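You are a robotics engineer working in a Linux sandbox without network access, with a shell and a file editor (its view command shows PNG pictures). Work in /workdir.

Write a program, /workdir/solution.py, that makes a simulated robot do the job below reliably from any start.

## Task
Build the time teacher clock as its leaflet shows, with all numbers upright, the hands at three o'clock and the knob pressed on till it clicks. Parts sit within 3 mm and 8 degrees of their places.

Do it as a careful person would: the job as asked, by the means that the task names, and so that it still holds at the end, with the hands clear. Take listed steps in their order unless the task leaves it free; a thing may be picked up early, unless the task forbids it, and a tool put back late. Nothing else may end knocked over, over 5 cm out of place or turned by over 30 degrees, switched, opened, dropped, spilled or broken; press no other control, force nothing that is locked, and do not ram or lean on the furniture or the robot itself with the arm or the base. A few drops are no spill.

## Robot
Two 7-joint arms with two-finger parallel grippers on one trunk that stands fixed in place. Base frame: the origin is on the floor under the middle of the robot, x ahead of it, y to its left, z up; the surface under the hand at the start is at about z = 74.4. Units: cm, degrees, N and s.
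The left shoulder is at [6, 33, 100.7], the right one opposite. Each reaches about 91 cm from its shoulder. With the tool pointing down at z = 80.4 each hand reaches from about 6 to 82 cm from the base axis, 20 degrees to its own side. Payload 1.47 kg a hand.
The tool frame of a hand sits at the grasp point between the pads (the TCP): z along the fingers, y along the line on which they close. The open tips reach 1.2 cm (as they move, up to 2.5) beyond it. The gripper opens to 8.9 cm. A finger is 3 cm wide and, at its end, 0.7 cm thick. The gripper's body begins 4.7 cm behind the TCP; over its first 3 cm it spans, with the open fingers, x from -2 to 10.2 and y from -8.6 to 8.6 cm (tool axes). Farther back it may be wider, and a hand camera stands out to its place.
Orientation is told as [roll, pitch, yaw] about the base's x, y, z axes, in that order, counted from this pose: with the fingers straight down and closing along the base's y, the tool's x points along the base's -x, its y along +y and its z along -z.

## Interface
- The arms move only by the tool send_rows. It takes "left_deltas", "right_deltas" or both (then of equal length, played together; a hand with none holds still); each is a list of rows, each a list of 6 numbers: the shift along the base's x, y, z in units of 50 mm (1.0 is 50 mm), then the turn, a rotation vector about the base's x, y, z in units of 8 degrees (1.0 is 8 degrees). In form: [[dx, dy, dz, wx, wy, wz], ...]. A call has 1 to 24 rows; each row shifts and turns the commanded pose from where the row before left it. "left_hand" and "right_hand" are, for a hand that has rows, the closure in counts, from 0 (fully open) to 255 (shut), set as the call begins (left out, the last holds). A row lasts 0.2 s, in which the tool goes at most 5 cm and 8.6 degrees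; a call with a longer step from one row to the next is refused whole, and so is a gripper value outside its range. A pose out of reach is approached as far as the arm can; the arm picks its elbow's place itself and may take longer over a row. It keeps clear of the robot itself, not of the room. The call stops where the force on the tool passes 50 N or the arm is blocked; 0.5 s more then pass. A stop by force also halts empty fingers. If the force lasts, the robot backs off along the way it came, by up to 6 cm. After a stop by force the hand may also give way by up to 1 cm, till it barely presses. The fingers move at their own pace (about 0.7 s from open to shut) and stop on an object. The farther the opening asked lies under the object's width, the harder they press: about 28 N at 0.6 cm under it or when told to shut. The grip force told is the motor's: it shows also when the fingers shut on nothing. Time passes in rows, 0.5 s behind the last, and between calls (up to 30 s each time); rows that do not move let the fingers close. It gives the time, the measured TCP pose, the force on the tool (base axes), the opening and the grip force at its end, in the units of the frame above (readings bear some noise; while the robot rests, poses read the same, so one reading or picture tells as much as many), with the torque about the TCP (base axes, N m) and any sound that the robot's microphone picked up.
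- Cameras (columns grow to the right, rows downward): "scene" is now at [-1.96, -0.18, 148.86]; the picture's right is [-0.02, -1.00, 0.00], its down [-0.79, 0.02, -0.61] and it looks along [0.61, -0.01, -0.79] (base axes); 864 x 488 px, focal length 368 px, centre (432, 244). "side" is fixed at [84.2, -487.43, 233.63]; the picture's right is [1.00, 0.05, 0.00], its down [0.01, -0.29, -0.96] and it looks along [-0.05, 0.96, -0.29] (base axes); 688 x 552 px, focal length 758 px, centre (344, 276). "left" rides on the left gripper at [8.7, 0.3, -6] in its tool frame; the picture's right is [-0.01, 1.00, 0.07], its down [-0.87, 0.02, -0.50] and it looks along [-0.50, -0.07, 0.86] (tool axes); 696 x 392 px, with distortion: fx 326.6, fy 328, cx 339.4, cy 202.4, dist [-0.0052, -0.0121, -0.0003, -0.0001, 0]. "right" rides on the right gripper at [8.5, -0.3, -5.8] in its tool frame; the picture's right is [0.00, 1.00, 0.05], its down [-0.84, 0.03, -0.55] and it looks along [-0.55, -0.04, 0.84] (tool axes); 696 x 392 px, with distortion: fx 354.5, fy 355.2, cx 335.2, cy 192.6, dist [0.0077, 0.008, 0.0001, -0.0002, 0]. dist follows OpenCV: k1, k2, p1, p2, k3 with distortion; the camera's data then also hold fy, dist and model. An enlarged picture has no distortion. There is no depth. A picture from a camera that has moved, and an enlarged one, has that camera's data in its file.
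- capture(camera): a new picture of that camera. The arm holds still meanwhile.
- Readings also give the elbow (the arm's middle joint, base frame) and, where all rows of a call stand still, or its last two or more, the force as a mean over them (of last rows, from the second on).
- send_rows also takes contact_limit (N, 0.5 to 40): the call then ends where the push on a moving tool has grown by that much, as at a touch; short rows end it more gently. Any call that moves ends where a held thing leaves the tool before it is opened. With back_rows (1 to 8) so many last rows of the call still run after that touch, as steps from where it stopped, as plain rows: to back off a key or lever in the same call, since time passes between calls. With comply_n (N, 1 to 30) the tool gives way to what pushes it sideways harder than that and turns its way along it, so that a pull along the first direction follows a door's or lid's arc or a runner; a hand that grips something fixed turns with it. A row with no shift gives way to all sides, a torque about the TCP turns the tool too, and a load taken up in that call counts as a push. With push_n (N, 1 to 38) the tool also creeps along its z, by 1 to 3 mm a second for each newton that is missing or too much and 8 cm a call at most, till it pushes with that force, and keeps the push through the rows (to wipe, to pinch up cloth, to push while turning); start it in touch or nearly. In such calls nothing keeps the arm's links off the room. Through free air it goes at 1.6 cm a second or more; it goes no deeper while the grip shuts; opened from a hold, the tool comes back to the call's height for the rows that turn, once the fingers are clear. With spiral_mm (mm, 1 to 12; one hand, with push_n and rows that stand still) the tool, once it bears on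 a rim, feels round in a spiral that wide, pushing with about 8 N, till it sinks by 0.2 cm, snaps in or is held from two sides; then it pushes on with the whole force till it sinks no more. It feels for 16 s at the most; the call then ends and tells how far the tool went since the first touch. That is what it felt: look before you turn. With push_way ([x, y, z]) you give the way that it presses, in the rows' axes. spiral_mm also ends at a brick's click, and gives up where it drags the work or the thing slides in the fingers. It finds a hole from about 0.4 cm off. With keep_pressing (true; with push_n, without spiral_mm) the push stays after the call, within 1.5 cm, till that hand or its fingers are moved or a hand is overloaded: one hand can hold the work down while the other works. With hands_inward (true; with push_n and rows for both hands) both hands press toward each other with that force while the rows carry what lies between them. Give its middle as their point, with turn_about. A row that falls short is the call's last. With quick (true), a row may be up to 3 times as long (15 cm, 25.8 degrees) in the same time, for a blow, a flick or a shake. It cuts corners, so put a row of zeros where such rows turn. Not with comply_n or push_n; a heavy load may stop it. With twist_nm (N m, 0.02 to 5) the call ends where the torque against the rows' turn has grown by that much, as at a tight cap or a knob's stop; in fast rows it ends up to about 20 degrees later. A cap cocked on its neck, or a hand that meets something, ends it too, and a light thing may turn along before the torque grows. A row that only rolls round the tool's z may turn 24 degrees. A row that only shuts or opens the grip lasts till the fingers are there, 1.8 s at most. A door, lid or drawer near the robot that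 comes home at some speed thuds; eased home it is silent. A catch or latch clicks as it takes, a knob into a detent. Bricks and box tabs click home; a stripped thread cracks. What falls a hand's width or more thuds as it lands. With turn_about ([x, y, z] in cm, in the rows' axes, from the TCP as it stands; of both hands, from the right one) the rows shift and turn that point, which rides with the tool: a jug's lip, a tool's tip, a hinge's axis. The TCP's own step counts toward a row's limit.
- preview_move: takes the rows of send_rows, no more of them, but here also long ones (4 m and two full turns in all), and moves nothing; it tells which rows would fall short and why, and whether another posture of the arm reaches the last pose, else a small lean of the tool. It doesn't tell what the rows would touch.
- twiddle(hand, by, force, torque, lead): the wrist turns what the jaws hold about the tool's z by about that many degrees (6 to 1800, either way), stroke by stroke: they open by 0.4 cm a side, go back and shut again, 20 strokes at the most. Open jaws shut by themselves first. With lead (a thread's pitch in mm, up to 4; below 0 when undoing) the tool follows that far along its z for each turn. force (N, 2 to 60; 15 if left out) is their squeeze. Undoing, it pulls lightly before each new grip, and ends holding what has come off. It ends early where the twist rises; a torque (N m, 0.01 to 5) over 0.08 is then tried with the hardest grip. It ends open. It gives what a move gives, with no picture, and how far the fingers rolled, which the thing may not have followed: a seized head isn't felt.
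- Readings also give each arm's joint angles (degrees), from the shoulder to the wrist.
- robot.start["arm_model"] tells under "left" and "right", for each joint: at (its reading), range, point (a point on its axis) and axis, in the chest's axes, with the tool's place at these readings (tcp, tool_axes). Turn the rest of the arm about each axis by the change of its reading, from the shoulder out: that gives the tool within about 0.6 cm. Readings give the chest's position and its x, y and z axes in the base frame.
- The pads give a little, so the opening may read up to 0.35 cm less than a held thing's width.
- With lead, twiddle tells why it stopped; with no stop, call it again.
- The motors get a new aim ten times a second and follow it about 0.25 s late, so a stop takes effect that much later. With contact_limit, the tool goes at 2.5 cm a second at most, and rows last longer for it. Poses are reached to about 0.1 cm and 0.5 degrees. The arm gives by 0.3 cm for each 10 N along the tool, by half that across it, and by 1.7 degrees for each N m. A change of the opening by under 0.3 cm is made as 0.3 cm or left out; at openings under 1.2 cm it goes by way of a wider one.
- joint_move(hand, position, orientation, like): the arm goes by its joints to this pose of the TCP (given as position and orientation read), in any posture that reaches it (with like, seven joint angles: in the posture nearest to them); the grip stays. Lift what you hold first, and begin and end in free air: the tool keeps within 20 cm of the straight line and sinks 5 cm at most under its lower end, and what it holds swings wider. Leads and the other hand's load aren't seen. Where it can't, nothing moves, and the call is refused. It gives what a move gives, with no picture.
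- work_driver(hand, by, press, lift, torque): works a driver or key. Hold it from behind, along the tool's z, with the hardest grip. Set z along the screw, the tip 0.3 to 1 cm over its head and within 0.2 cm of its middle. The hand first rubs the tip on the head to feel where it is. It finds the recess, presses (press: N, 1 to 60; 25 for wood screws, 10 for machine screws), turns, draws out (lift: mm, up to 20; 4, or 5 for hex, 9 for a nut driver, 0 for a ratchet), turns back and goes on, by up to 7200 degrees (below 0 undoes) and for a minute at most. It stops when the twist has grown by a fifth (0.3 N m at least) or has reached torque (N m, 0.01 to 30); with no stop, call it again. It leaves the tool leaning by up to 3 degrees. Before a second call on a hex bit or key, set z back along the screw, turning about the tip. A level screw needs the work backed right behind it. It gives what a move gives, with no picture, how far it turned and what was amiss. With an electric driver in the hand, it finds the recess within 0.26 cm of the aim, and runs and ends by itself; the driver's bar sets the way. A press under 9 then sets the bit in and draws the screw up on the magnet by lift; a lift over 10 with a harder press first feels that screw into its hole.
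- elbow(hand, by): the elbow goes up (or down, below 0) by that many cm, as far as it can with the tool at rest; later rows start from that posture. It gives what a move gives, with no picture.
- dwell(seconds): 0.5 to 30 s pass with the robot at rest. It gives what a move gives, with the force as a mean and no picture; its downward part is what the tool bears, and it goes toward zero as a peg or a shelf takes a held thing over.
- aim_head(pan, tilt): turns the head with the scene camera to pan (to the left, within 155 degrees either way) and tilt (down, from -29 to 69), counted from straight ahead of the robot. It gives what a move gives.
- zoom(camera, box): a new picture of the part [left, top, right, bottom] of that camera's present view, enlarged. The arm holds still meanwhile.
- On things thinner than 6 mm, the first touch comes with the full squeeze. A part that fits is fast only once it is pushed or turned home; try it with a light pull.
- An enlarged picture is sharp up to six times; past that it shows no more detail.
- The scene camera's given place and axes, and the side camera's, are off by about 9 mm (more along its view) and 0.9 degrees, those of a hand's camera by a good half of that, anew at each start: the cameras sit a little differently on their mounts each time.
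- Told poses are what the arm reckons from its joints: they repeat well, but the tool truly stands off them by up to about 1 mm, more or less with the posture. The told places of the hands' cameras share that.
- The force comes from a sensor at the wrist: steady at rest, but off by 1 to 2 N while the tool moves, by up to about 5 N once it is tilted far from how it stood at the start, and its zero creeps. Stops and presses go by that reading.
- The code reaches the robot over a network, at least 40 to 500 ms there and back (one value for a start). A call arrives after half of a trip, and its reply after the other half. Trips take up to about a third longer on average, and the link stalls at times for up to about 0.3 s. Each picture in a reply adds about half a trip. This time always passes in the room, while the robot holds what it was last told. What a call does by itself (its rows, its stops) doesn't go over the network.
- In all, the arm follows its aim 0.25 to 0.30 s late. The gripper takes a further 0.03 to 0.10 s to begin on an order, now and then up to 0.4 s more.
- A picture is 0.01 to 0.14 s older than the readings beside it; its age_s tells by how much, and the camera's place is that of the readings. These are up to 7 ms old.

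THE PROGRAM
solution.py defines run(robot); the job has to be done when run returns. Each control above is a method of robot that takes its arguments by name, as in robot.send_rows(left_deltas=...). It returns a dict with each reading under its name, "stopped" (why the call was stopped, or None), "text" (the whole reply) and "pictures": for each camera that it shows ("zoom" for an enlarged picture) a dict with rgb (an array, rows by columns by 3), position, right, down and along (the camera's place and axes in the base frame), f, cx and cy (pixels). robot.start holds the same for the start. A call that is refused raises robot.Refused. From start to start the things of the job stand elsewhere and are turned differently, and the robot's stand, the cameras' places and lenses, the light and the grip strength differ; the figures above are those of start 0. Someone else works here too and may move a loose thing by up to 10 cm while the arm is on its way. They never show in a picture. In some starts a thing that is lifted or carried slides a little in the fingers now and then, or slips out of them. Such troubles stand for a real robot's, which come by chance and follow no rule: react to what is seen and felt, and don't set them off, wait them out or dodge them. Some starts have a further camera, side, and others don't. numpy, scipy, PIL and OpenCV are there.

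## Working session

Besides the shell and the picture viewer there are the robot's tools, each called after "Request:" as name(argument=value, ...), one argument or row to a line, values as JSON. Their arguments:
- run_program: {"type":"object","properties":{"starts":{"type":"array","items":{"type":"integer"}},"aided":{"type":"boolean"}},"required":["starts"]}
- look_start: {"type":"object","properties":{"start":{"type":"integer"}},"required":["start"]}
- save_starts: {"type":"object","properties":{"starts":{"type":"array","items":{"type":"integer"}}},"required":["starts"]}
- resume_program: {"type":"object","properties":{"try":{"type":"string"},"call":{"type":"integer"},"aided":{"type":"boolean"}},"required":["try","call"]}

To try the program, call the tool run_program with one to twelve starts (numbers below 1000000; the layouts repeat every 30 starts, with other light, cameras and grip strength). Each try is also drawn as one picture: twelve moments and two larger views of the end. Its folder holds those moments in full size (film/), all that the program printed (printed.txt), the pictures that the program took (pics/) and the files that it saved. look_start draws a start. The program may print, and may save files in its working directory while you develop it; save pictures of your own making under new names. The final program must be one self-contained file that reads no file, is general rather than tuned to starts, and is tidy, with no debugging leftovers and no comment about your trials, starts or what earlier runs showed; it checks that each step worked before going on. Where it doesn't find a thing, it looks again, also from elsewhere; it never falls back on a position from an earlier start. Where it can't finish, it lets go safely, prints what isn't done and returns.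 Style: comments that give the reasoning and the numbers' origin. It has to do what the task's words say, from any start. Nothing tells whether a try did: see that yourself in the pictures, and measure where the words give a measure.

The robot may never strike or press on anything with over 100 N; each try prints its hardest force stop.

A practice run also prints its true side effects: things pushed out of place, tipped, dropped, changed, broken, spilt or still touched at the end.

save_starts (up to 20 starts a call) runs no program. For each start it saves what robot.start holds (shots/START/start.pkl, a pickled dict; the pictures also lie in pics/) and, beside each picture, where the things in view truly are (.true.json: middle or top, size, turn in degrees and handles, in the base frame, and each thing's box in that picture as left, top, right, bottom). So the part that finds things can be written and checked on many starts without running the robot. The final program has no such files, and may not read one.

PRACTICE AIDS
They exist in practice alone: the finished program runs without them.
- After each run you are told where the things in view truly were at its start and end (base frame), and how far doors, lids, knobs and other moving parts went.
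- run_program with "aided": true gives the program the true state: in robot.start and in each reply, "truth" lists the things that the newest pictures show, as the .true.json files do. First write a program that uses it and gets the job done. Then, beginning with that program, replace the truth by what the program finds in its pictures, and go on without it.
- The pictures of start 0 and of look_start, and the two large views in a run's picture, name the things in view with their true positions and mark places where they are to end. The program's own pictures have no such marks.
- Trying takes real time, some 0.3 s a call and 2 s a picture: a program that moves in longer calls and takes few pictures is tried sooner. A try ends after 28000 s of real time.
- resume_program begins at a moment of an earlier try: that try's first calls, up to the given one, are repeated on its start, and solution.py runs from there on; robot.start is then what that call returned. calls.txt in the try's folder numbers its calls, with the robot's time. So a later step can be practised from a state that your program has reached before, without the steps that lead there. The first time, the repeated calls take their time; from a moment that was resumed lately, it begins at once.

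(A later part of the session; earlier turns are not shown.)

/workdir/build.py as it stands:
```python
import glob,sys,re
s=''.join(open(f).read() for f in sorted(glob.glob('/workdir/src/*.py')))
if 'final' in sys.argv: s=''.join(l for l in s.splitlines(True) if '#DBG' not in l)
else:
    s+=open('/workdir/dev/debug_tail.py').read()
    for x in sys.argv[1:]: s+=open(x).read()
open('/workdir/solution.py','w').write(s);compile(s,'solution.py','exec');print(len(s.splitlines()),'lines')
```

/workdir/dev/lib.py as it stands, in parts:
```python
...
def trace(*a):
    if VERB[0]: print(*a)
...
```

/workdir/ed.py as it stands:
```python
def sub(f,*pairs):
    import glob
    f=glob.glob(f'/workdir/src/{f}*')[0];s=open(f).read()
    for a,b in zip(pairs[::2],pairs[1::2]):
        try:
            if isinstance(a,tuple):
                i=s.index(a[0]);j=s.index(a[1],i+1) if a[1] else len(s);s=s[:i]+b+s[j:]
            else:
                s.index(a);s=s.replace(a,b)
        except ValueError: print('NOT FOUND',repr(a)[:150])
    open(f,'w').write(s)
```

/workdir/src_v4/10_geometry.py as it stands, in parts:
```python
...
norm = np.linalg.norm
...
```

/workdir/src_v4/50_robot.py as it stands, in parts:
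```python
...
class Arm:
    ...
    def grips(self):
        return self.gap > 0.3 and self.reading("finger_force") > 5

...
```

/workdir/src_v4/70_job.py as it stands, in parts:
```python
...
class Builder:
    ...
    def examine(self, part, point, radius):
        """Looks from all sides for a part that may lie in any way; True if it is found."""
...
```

```bash
cd /workdir; cat src/50*; cat dev/debug_tail.py; cat dev/sum.py
```

```text
# --------------------------------------------------------------------------
# The robot
# --------------------------------------------------------------------------

class Link:
    """Makes the robot's calls; keeps its newest readings and the sounds that it has heard."""

    def __init__(self, robot):
        self.robot, self.readings, self.sounds = robot, dict(robot.start), ""

    def call(self, control, **arguments):
        try:
            reply = getattr(self.robot, control)(**arguments)
        except self.robot.Refused as refusal:
            raise Trouble(f"{control} was refused: {refusal}") from None
        self.readings.update(reply)
        self.sounds += str(reply.get("heard", ""))
        return reply

    def zoom(self, camera, corners):
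        reply = self.call("zoom", camera=camera, box=[int(c) for c in corners])
        return View.of(reply["pictures"]["zoom"])


class Head:
    """The scene camera, with the corrections that have been found for its place and colour."""

    def __init__(self, link):
        self.link, self.mount, self.gains = link, np.eye(4), np.ones(3, np.float32)

    def glance(self):
        view = View.of(self.link.call("capture", camera="scene")["pictures"]["scene"])
        return View(view.rgb * self.gains, view.focal, view.centre, view.camera @ self.mount)

    def study(self, wide, points):
        """The part of a glance that holds these points, enlarged till numerals can be read."""
        times, tile = 5, wide.size // 5
        pixels = wide.project(points)
        low = np.clip(pixels.min(0), 0, wide.size - tile).astype(int)
        high = np.clip(pixels.max(0), low + tile, wide.size).astype(int)
        rgb = cv2.resize(wide.rgb[low[1]:high[1], low[0]:high[0]], None, fx=times, fy=times)
        large = View(rgb.copy(), wide.focal * times, (wide.centre - low + 0.5) * times - 0.5,
                     wide.camera)
        counts = np.ceil((high - low - tile) / (tile - 2)).astype(int) + 1
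        for corner in itertools.product(*map(np.linspace, low, high - tile, counts)):
            piece = self.link.zoom("scene", [*corner, *(corner + tile)])
            scale = large.focal / piece.focal
            warp = np.c_[scale * np.eye(2), large.centre - scale * piece.centre]
            layers = np.dstack([piece.rgb * self.gains, np.ones(piece.size[::-1], np.float32)])
            layers = cv2.warpAffine(layers, warp, large.size)
            covered = layers[..., 3] > 0.999
            # Each piece has its own exposure.
            colours = layers[covered, :3]
            large.rgb[covered] = colours * rgb[covered].mean() / colours.mean()
        return large


def tool_pose(position, facing, lean=0):
    """Fingers down and the camera toward `facing`. A lean swings them that way and lifts it."""
    return pose(position, (0, 0, facing)) @ pose(turn=(0, -lean, 0)) @ pose(turn=(180, 0, 0))


def facing_of(tool):
    return bearing(tool[:, 1]) + 90


def lean_of(tool):
    return np.degrees(np.arctan2(tool[2, 0], -tool[2, 2]))


FULL_GAP, PAD_WIDTH = 8.9, 3.0
# From the arm model: the links, and the wrist's place behind and beside the TCP.
UPPER_ARM, FOREARM, WRIST_BEHIND, WRIST_BESIDE = 29.77, 35.12, 24.7, 7.6
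UPPER_KINK, LOWER_KINK = 10.2, 12.8     # between each link's own axis and the line of its ends


def tip_length(gap):
    """How far the fingertips reach beyond the TCP, as felt on the table top."""
    return np.interp(gap, (0, 2.3, 3.3, 4.4, 6.1, 8.9), (2.46, 2.52, 2.49, 2.39, 2.1, 1.25))


def finger_points(gap):
    """Points on both pads and on the narrower bars behind them, in the tool's frame."""
    pad = itertools.product(np.linspace(-1.5, 1.5, 9), (0, 0.7), (0, -1, -2.5))
    bar = itertools.product(np.linspace(-0.75, 0.75, 5), [1.35], (-1, -2.5, -4))
    finger = np.array([*pad, *bar]) + (0, gap / 2, tip_length(gap))
    return np.vstack([finger, finger * (1, -1, 1)])


# Balls (x, y, z, radius) that hold the knuckles, the gripper's body and its camera.
GRIPPER = np.array([(0, 5, -5, 2.6), (0, -5, -5, 2.6), (0, 0, -8, 4), (0, 0, -12, 6),
                    (0, 0, -18, 5.5), (0, 0, -25, 5.5), (9.4, 0, -7.3, 2.8)])
CAMERA_POINTS = GRIPPER[-1, :3] + GRIPPER[-1, 3] * unit(np.array(list(np.ndindex(3, 3, 3))) - 1)


class Arm:
    """One arm with its jaws and its camera."""

    def __init__(self, link, side):
        self.link, self.side = link, side
        self.model = {key: np.array(value) for key, value in link.readings["arm_model"][side].items()}
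        self.chest = np.array(link.readings["chest position"])
        self.shoulder = self.chest + self.model["point"][0]
        self.handedness = np.sign(self.model["axis"][0, 2])
        self.mount, self.gains = np.eye(4), np.ones(3, np.float32)
        self.rise = 0.0         # by how much this arm reckons all heights too high
        self.aim = self.tool    # the commanded pose, from which the next row goes on
        view = View.of(link.readings["pictures"][side])
        self.lens = view.seen_from(inverse(self.tool) @ view.camera)    # in the tool's frame
        # High and in front of its shoulder it hides nothing, and its elbow stays over the robot.
        inward = -np.sign(self.shoulder[1])
        self.rest = tool_pose(self.shoulder + (30, 2 * inward, 21), 140 * inward)
        self.parked = self.pushed = False

    def reading(self, name):
        return self.link.readings[f"{self.side}_{name}"]

    @property
    def tool(self):
        T = pose(self.reading("position"))
        T[:3, :3] = Rotation.from_euler("xyz", self.reading("orientation"), degrees=True).as_matrix()
        return raised(T, -self.rise) @ pose(turn=(0, 180, 0))

    @property
    def gap(self):
        return self.reading("finger_gap")

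    def look(self):
        self.link.call("dwell", seconds=0.5)    # a picture is older than the pose told with it
        view = self.link.zoom(self.side, (0, 0, *self.lens.size))    # whole, but undistorted
        camera = raised(view.camera, -self.rise) @ self.mount
        return View(view.rgb * self.gains, view.focal, view.centre, camera)

    def sees(self, tool, points, load):
        """Which points the camera would show past the fingers and what they hold."""
        near = np.vstack([finger_points(self.gap), load])
        shadow = planes_of(np.vstack([near, near + 9 * (near - self.lens.eye)]))
        points = apply(inverse(tool), points)
        return self.lens.shows(points, 20) & (distance(shadow, points) > 0.8)

    def links(self, tool):
        """The wrist and the raised elbow for a pose of the tool."""
        flange = apply(tool, (0, 0, -WRIST_BEHIND))
        out, along = flange - self.shoulder, tool[:3, 2]
        wrist = flange - WRIST_BESIDE * unit(out - out @ along * along)
        span, toward = norm(wrist - self.shoulder), unit(wrist - self.shoulder)
        ahead = np.clip((span ** 2 + UPPER_ARM ** 2 - FOREARM ** 2) / (2 * span), -UPPER_ARM, UPPER_ARM)
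        upward = unit((0, 0, 1) - toward[2] * toward)
        return wrist, self.shoulder + ahead * toward + np.sqrt(UPPER_ARM ** 2 - ahead ** 2) * upward

    def roll(self, tool):
        """The last joint's angle, near enough: 0 with the camera away from the shoulder."""
        return wrap(facing_of(tool) - bearing(self.links(tool)[0] - self.shoulder))

    def strain(self, tool):
        """0 for an easy pose, more near the arm's limits and infinite beyond them."""
        wrist, elbow = self.links(tool)
        span = norm(wrist - self.shoulder)
        spare, roll = UPPER_ARM + FOREARM - span, abs(self.roll(tool))
        # A straight wrist cannot bend sideways without rolling over.
        across, forearm = heading(bearing(wrist - self.shoulder) + 90), unit(wrist - elbow)
        bend = bearing(np.array([forearm, np.cross(across, forearm)]) @ tool[:3, 2]) - LOWER_KINK
        sideways = np.degrees(np.arcsin(abs(across @ tool[:3, 2])))
        if spare < 0.7 or span < 19 or roll > 163 or sideways > 12 + 2 * max(bend, 0):
            return np.inf
        return (max(0, 2.5 - spare) / 3 + max(0, 28 - span) / 8 + max(0, roll - 150) / 20
                + max(0, 15 - bend) / 30)

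    def chain(self, joints):
        """The tool's pose at these joint angles, and a point and the axis of each joint."""
        model, T, lines = self.model, pose(self.chest), []
        for point, axis, turn in zip(model["point"], model["axis"], joints - model["at"]):
            lines.append((apply(T, point), T[:3, :3] @ axis))
            T = T @ pose(point, turn * axis) @ pose(-point)
        end = pose(model["tcp"])
        end[:3, :3] = model["tool_axes"].T
        return T @ end, *np.array(lines).transpose(1, 0, 2)

    def posture(self, tool):
        """The joint angles for a pose, with the elbow upright and so well away from the wall."""
        wrist, elbow = self.links(tool)
        out = unit((wrist - self.shoulder) * (1, 1, 0))
        upper, lower, fingers = (bearing((v[2], v @ out)) for v in
                                 (elbow - self.shoulder, wrist - elbow, -tool[:3, 2]))
        upper, lower = upper - UPPER_KINK, lower + LOWER_KINK
        joints = np.array([self.handedness * bearing(out), upper, 0, lower - upper, 0,
                           fingers + 180 - lower, -self.handedness * self.roll(tool)])
        ease = np.array([1, 1, 0.03, 1, 1, 1, 1])      # the third joint swings the elbow
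        for _ in range(40):
            at, points, axes = self.chain(joints)
            error = change(at, tool)
            if norm(error) < 0.02:
                break
            slopes = np.c_[np.radians(np.cross(axes, at[:3, 3] - points)), axes].T
            step = ease * (slopes.T @ np.linalg.solve(slopes * ease @ slopes.T + 1e-4 * np.eye(6), error))
            joints = np.clip(joints + step / max(1, norm(step) / 15), *(self.model["range"] + (3, -3)).T)
        return joints

    def jump(self, tool):
        """Goes by the joints. Long ways are made so, since rows let the elbow wander."""
        angles = Rotation.from_matrix((tool @ pose(turn=(0, 180, 0)))[:3, :3]).as_euler("xyz", True)
        reply = self.link.call("joint_move", hand=self.side, orientation=angles.tolist(),
                               position=raised(tool, self.rise)[:3, 3].tolist(),
                               like=self.posture(tool).tolist())
        self.aim = self.tool
        if reply["stopped"]:
            raise Trouble(f"the {self.side} arm was {reply['stopped']}")

    def send(self, marks, **options):
        """One call, with a row to each of these poses."""
        rows = np.array([change(a, b) for a, b in zip([self.aim] + marks, marks)]) / (5, 5, 5, 8, 8, 8)
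        reply = self.link.call("send_rows", **{f"{self.side}_deltas": rows.tolist()}, **options)
        self.aim = self.tool if reply["stopped"] or "push_n" in options else marks[-1]
        return reply

    def approach(self, goal, step=4.0, **options):
        """Goes straight toward a pose by at most `step` cm a row. Returns the last reply."""
        marks = between(self.aim, goal, step)
        for first in range(0, len(marks), 24):
            reply = self.send(marks[first:first + 24], **options)
            if reply["stopped"]:
                break
        return reply

    def move(self, goal, step=4.0, **options):
        """Like approach, for a way that has to be free."""
        stopped = self.approach(goal, step, **options)["stopped"]
        off = change(self.tool, goal)
        if stopped or norm(off[:3]) > 0.5 or norm(off[3:]) > 2.5:
            self.aim = self.tool
            raise Trouble(f"the {self.side} arm did not arrive ({stopped or 'out of its reach'})")

    def press(self, force, offsets, **options):
        """Pushes straight down with this force while the tool goes through these offsets."""
        marks = [pose(offset) @ self.aim for offset in offsets]
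        self.send(marks, push_n=float(np.clip(force, 1, 38)), push_way=[0, 0, -1], **options)
        self.pushed = True

    def lift_to(self, z):
        """Goes straight up."""
        if self.pushed:     # the commanded pose lies deeper than the tool, till that comes free
            self.approach(raised(self.aim, max(4.0, z - self.aim[2, 3])), 2.5)
            self.aim, self.pushed = self.tool, False
        if z - self.aim[2, 3] > 0.3:
            self.move(raised(self.aim, z - self.aim[2, 3]), 2.5)

    def grips(self):
        return self.gap > 0.3 and self.reading("finger_force") > 5

    def jaws(self, gap):
        closure = int(round(255 * np.clip(1 - gap / FULL_GAP, 0, 1)))
        self.send([self.aim], **{f"{self.side}_hand": closure})




import pickle, time, traceback
np.set_printoptions(suppress=True, linewidth=220)
_KEPT = []
_N = [0]
def trace(*a):
    with open("trace.txt", "a") as f: print(*a, file=f)
def keep(tag, part, view, T, **more):
    _KEPT.append(dict(tag=tag, part=PARTS.index(part) if part else -1, call=_N[0], camera=view.camera, pose=T, **more))
_call = Link.call
def _logged(self, control, **a):
    _N[0] += 1
    try:
        r = _call(self, control, **a)
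    except Trouble as e:
        trace("      #", _N[0], control, e); raise
    side = a.get("hand") or ("left" if "left_deltas" in a else "right" if "right_deltas" in a else None)
    if side and control != "preview_move":
        opts = {k: v for k, v in a.items() if "deltas" not in k and k not in ("position", "orientation", "like", "hand")}
        extra = [l for l in r["text"].split("\n") if not l.startswith(("left", "right", "time_s", "chest", "head"))]
        trace("      #", _N[0], control[:4], side[0], len(a.get(side + "_deltas", [])), opts, "t", r["time_s"], r[side + "_position"], r[side + "_orientation"],
              "q", np.round(r[side + "_joint angles"]).astype(int), "el", np.round(r[side + "_elbow"]).astype(int), "F", r[side + "_force"], "gap", r[side + "_finger_gap"], r[side + "_finger_force"], extra or "")
    else:
        trace("      #", _N[0], control, a.get("camera", ""))
    return r
Link.call = _logged
_init = Builder.__init__
_B = []
def _i(self, robot):
    _init(self, robot); _B.append(self)
Builder.__init__ = _i
_run = run
def run(robot):
    t0 = time.process_time()
    try:
        _run(robot)
    except Exception:
        traceback.print_exc(); trace(traceback.format_exc())
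    pickle.dump((_KEPT, {a.side: (a.mount, a.gains) for a in _B[0].arms}, (_B[0].head.mount, _B[0].head.gains), _B[0].table and (_B[0].table.room.__dict__, _B[0].table.face)), open("kept.pkl", "wb"))
    print("cpu", round(time.process_time() - t0), "calls", _N[0])
import sys,re,glob
import numpy as np
def nums(l): return [float(x) for x in re.findall(r'-?\d+\.\d*(?:e-?\d+)?|-?\d+',l)]
for d in sorted(sum([glob.glob(f'/workdir/runs/{a}') for a in sys.argv[1:]],[]),key=lambda d:(d.split('_')[0],int(d.split('start')[1]))):
    print('==',d.split('/')[-1]);cur='';call=0;out=[];mf=0;lows={}
    for l in open(d+'/trace.txt'):
        t=re.sub(r' +',' ',l.strip()).replace('[ ','[').replace(' ]',']').replace('array','')
        if l.startswith('      #'):
            call=int(t.split()[1])
            m=re.search(r' F (\[.*?\])',t)
            if m and cur!='centre knob':
                f=np.linalg.norm(eval(m[1]))
                if f>14: out.append(f'#{call} FORCE {f:.0f}')
            if 'heard' in t and 'snap' not in t or 'refused' in t: out.append(f'#{call} '+t[-110:])
            continue
        if re.match(r'(number|short|long|centre)',l): cur=t;continue
        n=nums(t);show=True
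        if t.startswith('face'): show=len(n)==5 and (np.hypot(n[1],n[2])>.35 or abs(n[4])>1.5 or n[0]<14)
        elif t.startswith('cal '): show=False
        elif t.startswith('calibrated'): show=n[-1]>.6
        elif t.startswith('survey'): show=n[-1]<.62
        elif t.startswith('confirm'): show=(.2<n[-4]<.55 and cur) or (n[-4]>.3 and cur and (np.hypot(n[-3],n[-2])>.2 or abs(n[-1])>3.5 and 'knob' not in t))
        elif t.startswith('plan'): show='RESCUE' in t
        elif t.startswith('lookout'): show=n[-1]<20
        elif t.startswith('look'): show=n[0]<.75 or np.hypot(n[1],n[2])>.6
        elif t.startswith('grip'): show=abs(n[0]-n[1])>.15
        elif t.startswith('jaws'): show=n[0]<.55 or max(map(abs,n[1:4]))>.17 or max(map(abs,n[4:]))>3
        elif t.startswith('sunk'): show=n[2]>.3
        elif t.startswith('touch'): show=not -.4<n[0]<-.1
        elif t.startswith('press'): show='snap' in t
        if show: out.append(f'#{call} {cur.split()[1] if cur[:1]=="n" else cur[:5]}: '+re.sub(r'(?<!\d)0\.','.',t).replace('number ','').replace(' block','')[:170])
    print('\n'.join(out))
```

```bash
cd /workdir; cat > /tmp/e.py <<'EOF'
from ed import sub
sub('70',
'''    def examine(self, part, point, radius):
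''','''    def examine(self, part, point, radius, centred=False):
''',
'''        if radius > 3 and norm(middle - point) > 3:     # it was at the rim of these views
            return self.examine(part, middle, 3)
''','''        # Views that are aimed past a part see it from one side, or behind a finger. A hand's two
        # sides differ only in its blade's height, so it needs the best aim.
        if not centred and norm(middle - point) > (1.2 if part.kind == "hand" else 3):
            return self.examine(part, middle, 3, centred=True)
''',
'''            except Trouble as caught:
''','''            except SETBACKS as caught:
''',
'''                trace("TROUBLE", trouble)  #DBG
''','''                trace("TROUBLE", trouble, "" if isinstance(trouble, Trouble) else traceback.format_exc())  #DBG
''',
'''            except Trouble:
                if hold.arm.grips():''','''            except SETBACKS:
                if hold.arm.grips():''')
sub('90','except Trouble as trouble','except SETBACKS as trouble','except Trouble as hindrance','except SETBACKS as hindrance')
sub('10','''looks at the table again."""

''','''looks at the table again."""


# A picture that lacks what is looked for can also leave a fit with nothing to work on.
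SETBACKS = (Trouble, ValueError, LookupError, RuntimeError, cv2.error)

''')
EOF
PYTHONPATH=. python3 /tmp/e.py; python3 build.py; cd dev; cat t_plan.py; nproc; for s in 1 2 3; do (timeout 500 python3 t_plan.py $s > /tmp/tp$s.txt 2>&1 &) ; done; sleep 240; tail -n 25 /tmp/tp?.txt | cut -c1-200
```

```text
1965 lines
from lib import *
RM=pickle.load(open('../data/rooms.pkl','rb'))
class Rb: pass
E=np.empty((0,3))
seed=int(sys.argv[1]);rng=np.random.default_rng(seed)
for s in ([int(a) for a in sys.argv[2:]] or RM):
    TR=truth(s);rb=Rb();rb.start=pickle.load(open(f'../shots/{s}/start.pkl','rb'));L=Link(rb);arms=[Arm(L,x) for x in('left','right')]
    R=Room.__new__(Room);R.__dict__=RM[s];tb=Table(R,true_pose(TR['wooden clock face']))
    tb.loose={p:true_pose(TR[n]) for n,p in BYN.items()}
    if seed:
        rng=np.random.default_rng(seed*100+s)
        P=[tb.loose[p] for p in BLOCKS+[KNOB]];rng.shuffle(P)
        for p,T in zip(BLOCKS+[KNOB],P): tb.loose[p]=T@spin(rng.uniform(0,360))
        for p in HANDS: c=p.corners[:,1].max()/2-.6;tb.loose[p]=tb.loose[p]@pose((0,c,0),(0,0,rng.uniform(0,360)))@pose((0,-c,0))
        tb.face=tb.face@spin(rng.uniform(-25,25))
        for _ in range(200*(seed>=50)):
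            F=pose(rng.uniform(6,10)*heading(rng.uniform(-70,70)))@tb.face
            if R.margin(raised(F,-1.5)[:3,3])>13.5 and min(norm(apply(T,p.corners)[:,:2]-F[:2,3],axis=1).min() for p,T in tb.loose.items())>13.3: tb.face=F;print("   moved",F[:2,3].round(),round(R.margin(F[:3,3])),end="");break
    o=[];t0=time.time();at={a:a.rest for a in arms};Q=[];err=[]
    def go(a,T,load=E):
        r=tb.route(a,a.posture(at[a]),T,load);at[a]=T
        for x in r or []: Q.append(a.posture(x));err.append(norm(change(a.chain(Q[-1])[0],x)))
        return ('' if len(r)<3 else f'({len(r)})') if r else 'X'
    for p in PARTS:
        x=''
        for k in range(4):
            try: m=tb.plan(p,arms);h=m.hold
            except Trouble as e: x+='NOWAY '+str(e)+str(tb.loose[p][:2,3]);break
            q=h.part
            x+=f'{h.arm.side[0]}{lean_of(h.grip):.0f}'+('' if h.exact else 'R')+('' if q is p else 'N')
            for a in arms:
                if a is not h.arm and at[a] is not a.rest: x+=go(a,a.rest)
            T=tb.face@m.seat if m.spot is None else m.spot
            x+=go(h.arm,tb.above(h,tb.loose[q]))+go(h.arm,tb.above(h,T),apply(inverse(h.grip),q.corners))
            if m.spot is None: break
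            tb.loose[q]=T;x+='>'
        o.append(x);del tb.loose[p];tb.fitted[p]=p.home
    print(s,f'{time.time()-t0:.0f}s',' '.join(x for x in o if len(x)>3),round(max(err),2),flush=True)
2
==> /tmp/tp1.txt <==
0 3s r30(4) r8(3) 0.02
2 3s r22>l0 0.0
3 3s l0>r8 r0>l15 r0>l22 0.02
5 2s  0.01
6 3s  0.02
7 3s  0.02
8 3s r8>r15 l45(4)>l22(4) 0.02
9 3s l15>r0 0.02
11 3s l30(4) l8>l15 0.02
15 3s r30(3) 0.02
16 3s  0.0
19 3s r8>r15 0.02

==> /tmp/tp2.txt <==
0 3s r45(5) r15(3) 0.02
2 2s  0.01
3 2s l30(3) 0.02
5 3s r0>l8 l37(4) l0(3) 0.01
6 4s  0.02
7 3s  0.02
8 3s l0>l30(3) r15>l0 r-15 l45(3)(3) 0.01
9 3s r45(4) r0(3) 0.01
11 3s r15>r8 0.02
15 4s r30R>r0 l15(3) 0.02
16 3s  0.01
19 2s r0>l0 0.02

==> /tmp/tp3.txt <==
0 3s  0.02
2 3s l30>l0 0.02
3 2s  0.02
5 3s  0.02
6 3s  0.02
7 3s  0.02
8 4s l45R(3)(5)>l0(3) l15>l15 0.02
9 3s l15>r0 0.01
11 2s  0.02
15 3s r37(5) 0.02
16 3s  0.02
19 3s  0.01
```

Request:
run_program(
  starts=[19,30,31,32,33,34,35,36,37,38],
  aided=false,
)

```text
start 19: the program ran to its end; ended at 689 s after 500 calls; force stops 0; side effects: none; picture: runs/021_start19/film.png
truly, at the start (base frame, cm): wooden clock face middle [66.2, 4.5, 77.3], turned 78.0 degrees; number one block middle [42.4, -5.1, 75.8], turned 51.0 degrees; number two block middle [76.5, -26.6, 75.8], turned -80.0 degrees; number three block middle [70.1, -27.6, 75.8], turned 3.0 degrees; number four block middle [48.4, -16.5, 75.8], turned 1.0 degrees; number five block middle [66.7, 41.2, 75.8], turned -120.0 degrees; number six block middle [72.4, -17.4, 75.8], turned 98.0 degrees; number seven block middle [54.3, 32.5, 75.8], turned -176.0 degrees; number eight block middle [70.6, 36.6, 75.8], turned 125.0 degrees; number nine block middle [53.0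, 26.6, 75.8], turned -6.0 degrees; number ten block middle [47.5, -37.2, 75.8], turned 139.0 degrees; number eleven block middle [75.7, 28.8, 75.8], turned -16.0 degrees; number twelve block middle [46.0, 34.3, 75.8], turned 38.0 degrees; short clock hand middle [57.3, -14.6, 75.2], turned 11.0 degrees; long clock hand middle [40.9, 14.1, 75.2], turned 61.0 degrees; centre knob middle [65.0, -39.9, 75.6], turned 54.0 degrees
truly, at the end (base frame, cm): wooden clock face middle [66.2, 4.5, 77.3], turned 78.0 degrees; number one block middle [58.8, 11.1, 77.0], turned 78.0 degrees; number two block middle [63.2, 13.7, 77.0], turned 78.0 degrees; number three block middle [68.1, 14.1, 77.0], turned 78.0 degrees; number four block middle [72.8, 11.7, 77.0], turned 77.0 degrees; number five block middle [75.6, 7.4, 77.0], turned 78.0 degrees; number six block middle [75.8, 2.4, 77.0], turned 78.0 degrees; number seven block middle [73.5, -2.1, 77.0], turned 78.0 degrees; number eight block middle [69.2, -4.9, 77.0], turned 77.0 degrees; number nine block middle [64.2, -5.2, 77.0], turned 78.0 degrees; number ten block middle [59.5, -2.8, 77.0], turned 78.0 degrees; number eleven block middle [56.9, 1.5, 77.0], turned 78.0 degrees; number twelve block middle [56.8, 6.5, 77.0], turned 78.0 degrees; short clock hand middle [66.6, 6.2, 77.2], turned -12.0 degrees; long clock hand middle [63.5, 5.1, 78.2], turned 78.0 degrees; centre knob middle [66.2, 4.5, 79.7], turned -33.0 degrees
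The clock is built: all parts are seen in their places and the knob has clicked.
cpu 50 calls 500

start 30: the program ran to its end; ended at 4250 s after 2678 calls; force stops 0; side effects: cc six on the floor; picture: runs/021_start30/film.png
truly, at the start (base frame, cm): wooden clock face middle [61.7, -8.5, 77.0], turned 80.0 degrees; number one block middle [68.3, 6.2, 75.5], turned 156.0 degrees; number two block middle [68.6, 30.4, 75.5], turned -70.0 degrees; number three block middle [70.1, -28.7, 75.5], turned -147.0 degrees; number four block middle [63.9, -34.4, 75.5], turned -98.0 degrees; number five block middle [75.8, 22.0, 75.5], turned 53.0 degrees; number six block middle [78.4, -38.3, 75.5], turned 176.0 degrees; number seven block middle [60.6, -25.8, 75.5], turned 104.0 degrees; number eight block middle [76.5, 8.4, 75.5], turned -48.0 degrees; number nine block middle [35.8, 18.0, 75.5], turned 19.0 degrees; number ten block middle [48.3, -29.3, 75.5], turned 160.0 degrees; number eleven block middle [78.2, -28.5, 75.5], turned 38.0 degrees; number twelve block middle [61.4, 30.2, 75.5], turned -6.0 degrees; short clock hand middle [59.2, -43.2, 74.9], turned 71.0 degrees; long clock hand middle [65.2, 16.9, 74.9], turned -104.0 degrees; centre knob middle [55.3, 6.1, 75.4], turned 26.0 degrees
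truly, at the end (base frame, cm): wooden clock face middle [61.7, -8.5, 77.0], turned 80.0 degrees; number one block middle [54.1, -2.2, 76.7], turned 79.0 degrees; number two block middle [58.5, 0.6, 76.7], turned 80.0 degrees; number three block middle [63.4, 1.1, 76.7], turned 79.0 degrees; number four block middle [68.1, -1.1, 76.7], turned 79.0 degrees; number five block middle [71.0, -5.3, 76.7], turned 79.0 degrees; number six block middle [-15.4, -37.7, 1.9], turned 109.0 degrees; number seven block middle [60.6, -25.8, 75.5], turned 104.0 degrees; number eight block middle [76.5, 8.4, 75.5], turned -48.0 degrees; number nine block middle [35.8, 18.0, 75.5], turned 19.0 degrees; number ten block middle [48.3, -29.3, 75.5], turned 160.0 degrees; number eleven block middle [78.2, -28.5, 75.5], turned 38.0 degrees; number twelve block middle [61.4, 30.2, 75.5], turned -6.0 degrees; short clock hand middle [59.2, -43.2, 74.9], turned 71.0 degrees; long clock hand middle [65.2, 16.9, 74.9], turned -104.0 degrees; centre knob middle [55.3, 6.1, 75.4], turned 26.0 degrees
Not finished: the number 6 block has not come to its place. Not in place: number 6 block, number 7 block, number 8 block, number 9 block, number 10 block, number 11 block, number 12 block, short hand, long hand, centre knob. The knob has not clicked.
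cpu 1242 calls 2678

start 31: the program ran to its end; ended at 535 s after 342 calls; force stops 0; side effects: none; picture: runs/021_start31/film.png
truly, at the start (base frame, cm): wooden clock face middle [59.4, 7.9, 76.8], turned -100.0 degrees; number one block middle [60.3, 26.7, 75.3], turned -143.0 degrees; number two block middle [59.2, -17.5, 75.3], turned -140.0 degrees; number three block middle [49.8, -27.4, 75.3], turned -160.0 degrees; number four block middle [35.0, -14.0, 75.3], turned -69.0 degrees; number five block middle [67.2, -27.2, 75.3], turned 173.0 degrees; number six block middle [32.5, 11.1, 75.3], turned -85.0 degrees; number seven block middle [65.1, 35.0, 75.3], turned 143.0 degrees; number eight block middle [82.3, -20.4, 75.3], turned -135.0 degrees; number nine block middle [60.0, 40.2, 75.3], turned -25.0 degrees; number ten block middle [51.5, 21.3, 75.3], turned 27.0 degrees; number eleven block middle [48.5, 52.2, 75.3], turned -136.0 degrees; number twelve block middle [55.7, 30.8, 75.3], turned 55.0 degrees; short clock hand middle [47.3, 27.2, 74.7], turned -115.0 degrees; long clock hand middle [57.4, -11.4, 74.7], turned -62.0 degrees; centre knob middle [67.9, -8.1, 75.2], turned -151.0 degrees
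truly, at the end (base frame, cm): wooden clock face middle [59.4, 7.9, 76.8], turned -100.0 degrees; number one block middle [67.2, 1.5, 76.5], turned -101.0 degrees; number two block middle [62.8, -1.3, 76.5], turned -100.0 degrees; number three block middle [57.9, -1.8, 76.5], turned -101.0 degrees; number four block middle [53.2, 0.4, 76.5], turned -100.0 degrees; number five block middle [50.3, 4.6, 76.5], turned -100.0 degrees; number six block middle [49.8, 9.7, 76.5], turned -100.0 degrees; number seven block middle [51.9, 14.3, 76.5], turned -100.0 degrees; number eight block middle [56.2, 17.1, 76.5], turned -100.0 degrees; number nine block middle [61.2, 17.5, 76.5], turned -100.0 degrees; number ten block middle [65.9, 15.4, 76.5], turned -100.0 degrees; number eleven block middle [68.7, 11.2, 76.5], turned -101.0 degrees; number twelve block middle [68.9, 6.2, 76.5], turned -100.0 degrees; short clock hand middle [59.2, 6.2, 76.7], turned 170.0 degrees; long clock hand middle [62.2, 7.4, 77.7], turned -99.0 degrees; centre knob middle [59.4, 7.9, 79.2], turned 101.0 degrees
The clock is built: all parts are seen in their places and the knob has clicked.
cpu 20 calls 342

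start 32: the program ran to its end; ended at 4657 s after 3123 calls; force stops 0; side effects: cc eight on the floor; picture: runs/021_start32/film.png
truly, at the start (base frame, cm): wooden clock face middle [46.7, 2.3, 76.0], turned -3.0 degrees; number one block middle [52.6, -41.2, 74.5], turned 53.0 degrees; number two block middle [85.2, -31.2, 74.5], turned -141.0 degrees; number three block middle [57.6, 36.9, 74.5], turned 37.0 degrees; number four block middle [68.1, 3.9, 74.5], turned -89.0 degrees; number five block middle [60.6, 29.8, 74.5], turned 56.0 degrees; number six block middle [67.8, -5.3, 74.5], turned -28.0 degrees; number seven block middle [72.7, -23.4, 74.5], turned -86.0 degrees; number eight block middle [67.9, 34.1, 74.5], turned -117.0 degrees; number nine block middle [64.7, -38.3, 74.5], turned -57.0 degrees; number ten block middle [44.6, -21.0, 74.5], turned -123.0 degrees; number eleven block middle [74.7, -17.0, 74.5], turned -151.0 degrees; number twelve block middle [71.4, 15.6, 74.5], turned -102.0 degrees; short clock hand middle [51.5, -21.6, 73.9], turned 52.0 degrees; long clock hand middle [61.6, 22.0, 73.9], turned 37.0 degrees; centre knob middle [80.2, -0.8, 74.4], turned -138.0 degrees
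truly, at the end (base frame, cm): wooden clock face middle [46.7, 2.2, 76.0], turned -4.0 degrees; number one block middle [52.1, 10.6, 75.7], turned -4.0 degrees; number two block middle [55.5, 6.6, 75.7], turned -3.0 degrees; number three block middle [56.4, 1.7, 75.7], turned -3.0 degrees; number four block middle [54.9, -3.2, 75.7], turned -3.0 degrees; number five block middle [51.0, -6.7, 75.7], turned -3.0 degrees; number six block middle [46.1, -7.6, 75.7], turned -4.0 degrees; number seven block middle [41.3, -5.9, 75.7], turned -4.0 degrees; number eight block middle [-23.7, -77.3, 0.5], turned 122.0 degrees; number nine block middle [64.7, -38.3, 74.5], turned -57.0 degrees; number ten block middle [44.6, -21.0, 74.5], turned -123.0 degrees; number eleven block middle [74.7, -17.0, 74.5], turned -151.0 degrees; number twelve block middle [71.4, 15.6, 74.5], turned -102.0 degrees; short clock hand middle [51.5, -21.6, 73.9], turned 52.0 degrees; long clock hand middle [61.6, 22.0, 73.9], turned 37.0 degrees; centre knob middle [80.2, -0.8, 74.4], turned -138.0 degrees
Not finished: the number 8 block has not come to its place. Not in place: number 8 block, number 9 block, number 10 block, number 11 block, number 12 block, short hand, long hand, centre knob. The knob has not clicked.
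cpu 1078 calls 3123

start 33: the program ran to its end; ended at 584 s after 381 calls; force stops 0; side effects: none; picture: runs/021_start33/film.png
truly, at the start (base frame, cm): wooden clock face middle [68.0, 3.2, 76.0], turned -110.0 degrees; number one block middle [73.5, 27.6, 74.5], turned -68.0 degrees; number two block middle [67.1, 42.0, 74.5], turned -86.0 degrees; number three block middle [55.9, -25.1, 74.5], turned 145.0 degrees; number four block middle [70.0, 35.8, 74.5], turned -127.0 degrees; number five block middle [57.5, 31.5, 74.5], turned -127.0 degrees; number six block middle [73.4, -37.2, 74.5], turned 65.0 degrees; number seven block middle [57.6, -13.7, 74.5], turned 161.0 degrees; number eight block middle [46.4, 18.0, 74.5], turned -60.0 degrees; number nine block middle [45.4, -3.8, 74.5], turned -177.0 degrees; number ten block middle [36.4, 21.6, 74.5], turned 77.0 degrees; number eleven block middle [75.0, -24.8, 74.5], turned -168.0 degrees; number twelve block middle [72.6, -13.1, 74.5], turned 70.0 degrees; short clock hand middle [60.6, -33.5, 73.9], turned -157.0 degrees; long clock hand middle [50.2, 35.3, 73.9], turned 20.0 degrees; centre knob middle [80.9, 34.8, 74.4], turned -69.0 degrees
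truly, at the end (base frame, cm): wooden clock face middle [68.1, 3.2, 76.0], turned -110.0 degrees; number one block middle [74.6, -4.4, 75.7], turned -110.0 degrees; number two block middle [69.7, -6.5, 75.7], turned -110.0 degrees; number three block middle [64.9, -6.1, 75.7], turned -111.0 degrees; number four block middle [60.5, -3.1, 75.7], turned -110.0 degrees; number five block middle [58.4, 1.6, 75.7], turned -110.0 degrees; number six block middle [58.9, 6.6, 75.7], turned -110.0 degrees; number seven block middle [61.8, 10.7, 75.7], turned -110.0 degrees; number eight block middle [66.5, 12.8, 75.7], turned -110.0 degrees; number nine block middle [71.5, 12.4, 75.7], turned -110.0 degrees; number ten block middle [75.7, 9.5, 75.7], turned -110.0 degrees; number eleven block middle [77.8, 4.9, 75.7], turned -110.0 degrees; number twelve block middle [77.1, -0.1, 75.7], turned -110.0 degrees; short clock hand middle [67.5, 1.6, 75.9], turned 159.0 degrees; long clock hand middle [70.7, 2.3, 76.9], turned -110.0 degrees; centre knob middle [68.1, 3.2, 78.5], turned -87.0 degrees
The clock is built: all parts are seen in their places and the knob has clicked.
cpu 19 calls 381

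start 34: the program ran to its end; ended at 641 s after 380 calls; force stops 0; side effects: none; picture: runs/021_start34/film.png
truly, at the start (base frame, cm): wooden clock face middle [63.8, -1.4, 76.6], turned -79.0 degrees; number one block middle [51.0, 37.0, 75.1], turned 105.0 degrees; number two block middle [44.9, -2.5, 75.1], turned -62.0 degrees; number three block middle [64.0, 23.1, 75.1], turned 31.0 degrees; number four block middle [62.0, -26.2, 75.1], turned -56.0 degrees; number five block middle [69.3, 38.2, 75.1], turned 155.0 degrees; number six block middle [43.3, -26.2, 75.1], turned -61.0 degrees; number seven block middle [70.8, 29.9, 75.1], turned -100.0 degrees; number eight block middle [47.1, -40.9, 75.1], turned 121.0 degrees; number nine block middle [38.1, 18.3, 75.1], turned -80.0 degrees; number ten block middle [42.8, 8.8, 75.1], turned 143.0 degrees; number eleven block middle [69.3, -26.7, 75.1], turned -119.0 degrees; number twelve block middle [72.9, 20.6, 75.1], turned -34.0 degrees; short clock hand middle [34.4, -3.1, 74.5], turned -117.0 degrees; long clock hand middle [63.8, 42.1, 74.5], turned -176.0 degrees; centre knob middle [42.7, 33.0, 74.9], turned -89.0 degrees
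truly, at the end (base frame, cm): wooden clock face middle [63.8, -1.4, 76.6], turned -79.0 degrees; number one block middle [73.3, -4.5, 76.3], turned -79.0 degrees; number two block middle [70.2, -8.7, 76.3], turned -79.0 degrees; number three block middle [65.9, -11.0, 76.3], turned -79.0 degrees; number four block middle [60.7, -10.6, 76.3], turned -79.0 degrees; number five block middle [56.4, -8.0, 76.3], turned -79.0 degrees; number six block middle [54.2, -3.3, 76.3], turned -79.0 degrees; number seven block middle [54.5, 1.6, 76.3], turned -79.0 degrees; number eight block middle [57.3, 5.9, 76.3], turned -79.0 degrees; number nine block middle [61.9, 8.1, 76.3], turned -79.0 degrees; number ten block middle [67.0, 7.8, 76.3], turned -79.0 degrees; number eleven block middle [71.1, 5.1, 76.3], turned -79.0 degrees; number twelve block middle [73.2, 0.4, 76.3], turned -79.0 degrees; short clock hand middle [64.1, -3.1, 76.5], turned -169.0 degrees; long clock hand middle [66.5, -0.9, 77.4], turned -79.0 degrees; centre knob middle [63.8, -1.4, 79.0], turned 140.0 degrees
The clock is built: all parts are seen in their places and the knob has clicked.
cpu 20 calls 380

start 35: the program ran to its end; ended at 774 s after 445 calls; force stops 0; side effects: none; picture: runs/021_start35/film.png
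truly, at the start (base frame, cm): wooden clock face middle [65.2, 10.5, 76.1], turned -94.0 degrees; number one block middle [37.9, -17.8, 74.6], turned 42.0 degrees; number two block middle [68.7, 53.5, 74.6], turned 106.0 degrees; number three block middle [41.1, 18.2, 74.6], turned -87.0 degrees; number four block middle [64.6, 27.0, 74.6], turned -174.0 degrees; number five block middle [42.2, -2.6, 74.6], turned 19.0 degrees; number six block middle [40.1, 22.9, 74.6], turned -61.0 degrees; number seven block middle [47.8, -8.4, 74.6], turned 151.0 degrees; number eight block middle [75.6, 26.5, 74.6], turned 55.0 degrees; number nine block middle [73.5, -14.5, 74.6], turned 62.0 degrees; number ten block middle [70.0, -7.0, 74.6], turned -48.0 degrees; number eleven block middle [55.3, -7.7, 74.6], turned -70.0 degrees; number twelve block middle [45.1, 4.1, 74.6], turned -163.0 degrees; short clock hand middle [65.4, -33.6, 74.0], turned -112.0 degrees; long clock hand middle [66.3, 44.7, 74.0], turned -138.0 degrees; centre knob middle [76.5, 36.0, 74.4], turned -127.0 degrees
truly, at the end (base frame, cm): wooden clock face middle [65.2, 10.5, 76.1], turned -94.0 degrees; number one block middle [73.6, 4.9, 75.8], turned -94.0 degrees; number two block middle [69.5, 1.6, 75.8], turned -95.0 degrees; number three block middle [64.6, 0.7, 75.8], turned -95.0 degrees; number four block middle [59.7, 2.3, 75.8], turned -94.0 degrees; number five block middle [56.5, 6.2, 75.8], turned -94.0 degrees; number six block middle [55.5, 11.2, 75.8], turned -95.0 degrees; number seven block middle [57.1, 16.0, 75.8], turned -94.0 degrees; number eight block middle [61.0, 19.3, 75.8], turned -94.0 degrees; number nine block middle [66.0, 20.2, 75.8], turned -95.0 degrees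; number ten block middle [70.8, 18.6, 75.8], turned -95.0 degrees; number eleven block middle [74.1, 14.7, 75.8], turned -95.0 degrees; number twelve block middle [74.8, 9.7, 75.8], turned -94.0 degrees; short clock hand middle [65.1, 8.8, 76.0], turned 175.0 degrees; long clock hand middle [68.0, 10.2, 76.9], turned -95.0 degrees; centre knob middle [65.2, 10.5, 78.5], turned 96.0 degrees
The clock is built: all parts are seen in their places and the knob has clicked.
cpu 52 calls 445

start 36: the program ran to its end; ended at 534 s after 337 calls; force stops 0; side effects: none; picture: runs/021_start36/film.png
truly, at the start (base frame, cm): wooden clock face middle [60.5, -3.2, 76.5], turned -81.0 degrees; number one block middle [35.6, 25.4, 75.0], turned 105.0 degrees; number two block middle [63.8, -33.2, 75.0], turned 109.0 degrees; number three block middle [66.6, -18.5, 75.0], turned 115.0 degrees; number four block middle [64.3, 24.7, 75.0], turned -116.0 degrees; number five block middle [41.6, 9.5, 75.0], turned -45.0 degrees; number six block middle [74.2, -25.2, 75.0], turned 65.0 degrees; number seven block middle [61.4, -39.4, 75.0], turned -167.0 degrees; number eight block middle [47.2, 15.4, 75.0], turned -18.0 degrees; number nine block middle [50.5, -21.3, 75.0], turned -73.0 degrees; number ten block middle [53.9, 15.2, 75.0], turned 114.0 degrees; number eleven block middle [61.6, -20.3, 75.0], turned 121.0 degrees; number twelve block middle [41.4, 0.6, 75.0], turned -89.0 degrees; short clock hand middle [50.2, 30.0, 74.4], turned -62.0 degrees; long clock hand middle [45.2, -37.7, 74.4], turned 57.0 degrees; centre knob middle [60.8, 37.6, 74.8], turned -41.0 degrees
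truly, at the end (base frame, cm): wooden clock face middle [60.5, -3.2, 76.5], turned -81.0 degrees; number one block middle [69.9, -6.6, 76.2], turned -81.0 degrees; number two block middle [66.7, -10.8, 76.2], turned -81.0 degrees; number three block middle [62.2, -12.9, 76.2], turned -81.0 degrees; number four block middle [57.0, -12.4, 76.2], turned -81.0 degrees; number five block middle [52.8, -9.5, 76.2], turned -81.0 degrees; number six block middle [50.9, -4.8, 76.2], turned -80.0 degrees; number seven block middle [51.2, 0.3, 76.2], turned -81.0 degrees; number eight block middle [54.3, 4.4, 76.2], turned -81.0 degrees; number nine block middle [58.9, 6.4, 76.2], turned -81.0 degrees; number ten block middle [64.1, 5.9, 76.2], turned -81.0 degrees; number eleven block middle [68.1, 3.0, 76.2], turned -81.0 degrees; number twelve block middle [70.0, -1.7, 76.2], turned -81.0 degrees; short clock hand middle [60.7, -4.9, 76.4], turned -171.0 degrees; long clock hand middle [63.2, -2.8, 77.3], turned -80.0 degrees; centre knob middle [60.5, -3.2, 78.9], turned -178.0 degrees
The clock is built: all parts are seen in their places and the knob has clicked.
cpu 19 calls 337

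start 37: the program ran to its end; ended at 641 s after 346 calls; force stops 0; side effects: none; picture: runs/021_start37/film.png
truly, at the start (base frame, cm): wooden clock face middle [62.0, 0.8, 77.1], turned 172.0 degrees; number one block middle [53.5, -27.3, 75.6], turned -3.0 degrees; number two block middle [76.1, 23.9, 75.6], turned -88.0 degrees; number three block middle [74.9, 39.9, 75.6], turned -124.0 degrees; number four block middle [67.4, 32.7, 75.6], turned 40.0 degrees; number five block middle [39.6, 23.5, 75.6], turned -66.0 degrees; number six block middle [47.3, 32.5, 75.6], turned -160.0 degrees; number seven block middle [60.2, 19.1, 75.6], turned -22.0 degrees; number eight block middle [59.0, -29.0, 75.6], turned 51.0 degrees; number nine block middle [51.5, 23.0, 75.6], turned 80.0 degrees; number ten block middle [68.0, -23.0, 75.6], turned -54.0 degrees; number eleven block middle [40.0, -4.7, 75.6], turned -46.0 degrees; number twelve block middle [42.4, -13.1, 75.6], turned 68.0 degrees; short clock hand middle [40.6, 31.7, 75.0], turned 101.0 degrees; long clock hand middle [50.6, -48.3, 75.0], turned 146.0 degrees; centre knob middle [48.8, -26.8, 75.4], turned 136.0 degrees
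truly, at the end (base frame, cm): wooden clock face middle [62.0, 0.8, 77.1], turned 172.0 degrees; number one block middle [56.0, -7.1, 76.8], turned 171.0 degrees; number two block middle [52.9, -2.7, 76.8], turned 172.0 degrees; number three block middle [52.3, 2.0, 76.8], turned 171.0 degrees; number four block middle [54.4, 6.9, 76.8], turned 172.0 degrees; number five block middle [58.4, 10.0, 76.8], turned 172.0 degrees; number six block middle [63.4, 10.6, 76.8], turned 171.0 degrees; number seven block middle [68.1, 8.6, 76.8], turned 171.0 degrees; number eight block middle [71.2, 4.5, 76.8], turned 171.0 degrees; number nine block middle [71.8, -0.5, 76.8], turned 172.0 degrees; number ten block middle [69.7, -5.2, 76.8], turned 171.0 degrees; number eleven block middle [65.6, -8.2, 76.8], turned 172.0 degrees; number twelve block middle [60.7, -8.6, 76.8], turned 172.0 degrees; short clock hand middle [60.3, 1.1, 77.0], turned 82.0 degrees; long clock hand middle [61.7, -1.9, 78.0], turned 172.0 degrees; centre knob middle [62.0, 0.8, 79.5], turned -136.0 degrees
The clock is built: all parts are seen in their places and the knob has clicked.
cpu 21 calls 346

start 38: the program ran to its end; ended at 1010 s after 559 calls; force stops 0; side effects: none; picture: runs/021_start38/film.png
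truly, at the start (base frame, cm): wooden clock face middle [68.7, 4.0, 77.3], turned -76.0 degrees; number one block middle [47.9, 12.5, 75.8], turned 165.0 degrees; number two block middle [59.9, 30.9, 75.8], turned 117.0 degrees; number three block middle [49.2, 16.8, 75.8], turned 170.0 degrees; number four block middle [76.8, -18.7, 75.8], turned -1.0 degrees; number five block middle [55.4, -35.1, 75.8], turned -91.0 degrees; number six block middle [51.1, 36.6, 75.8], turned -132.0 degrees; number seven block middle [90.9, 20.2, 75.8], turned 125.0 degrees; number eight block middle [79.4, -28.8, 75.8], turned -19.0 degrees; number nine block middle [56.8, -14.9, 75.8], turned -50.0 degrees; number ten block middle [60.8, 46.2, 75.8], turned -4.0 degrees; number eleven block middle [83.0, 32.7, 75.8], turned -170.0 degrees; number twelve block middle [45.5, -13.8, 75.8], turned -47.0 degrees; short clock hand middle [64.4, -31.0, 75.2], turned 118.0 degrees; long clock hand middle [74.4, 31.2, 75.2], turned -141.0 degrees; centre knob middle [71.7, -15.4, 75.7], turned 163.0 degrees
truly, at the end (base frame, cm): wooden clock face middle [68.7, 4.0, 77.3], turned -76.0 degrees; number one block middle [78.4, 1.3, 77.0], turned -77.0 degrees; number two block middle [75.5, -3.0, 77.0], turned -75.0 degrees; number three block middle [71.2, -5.5, 77.0], turned -76.0 degrees; number four block middle [66.1, -5.4, 77.0], turned -76.0 degrees; number five block middle [61.7, -2.9, 77.0], turned -76.0 degrees; number six block middle [59.2, 1.7, 77.0], turned -76.0 degrees; number seven block middle [59.3, 6.6, 77.0], turned -76.0 degrees; number eight block middle [61.9, 11.1, 77.0], turned -76.0 degrees; number nine block middle [66.4, 13.4, 77.0], turned -76.0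 degrees; number ten block middle [71.5, 13.4, 77.0], turned -76.0 degrees; number eleven block middle [75.8, 10.7, 77.0], turned -76.0 degrees; number twelve block middle [78.1, 6.3, 77.0], turned -77.0 degrees; short clock hand middle [69.1, 2.3, 77.2], turned -167.0 degrees; long clock hand middle [71.4, 4.7, 78.2], turned -76.0 degrees; centre knob middle [68.7, 4.0, 79.7], turned 74.0 degrees
The clock is built: all parts are seen in their places and the knob has clicked.
cpu 88 calls 559
```

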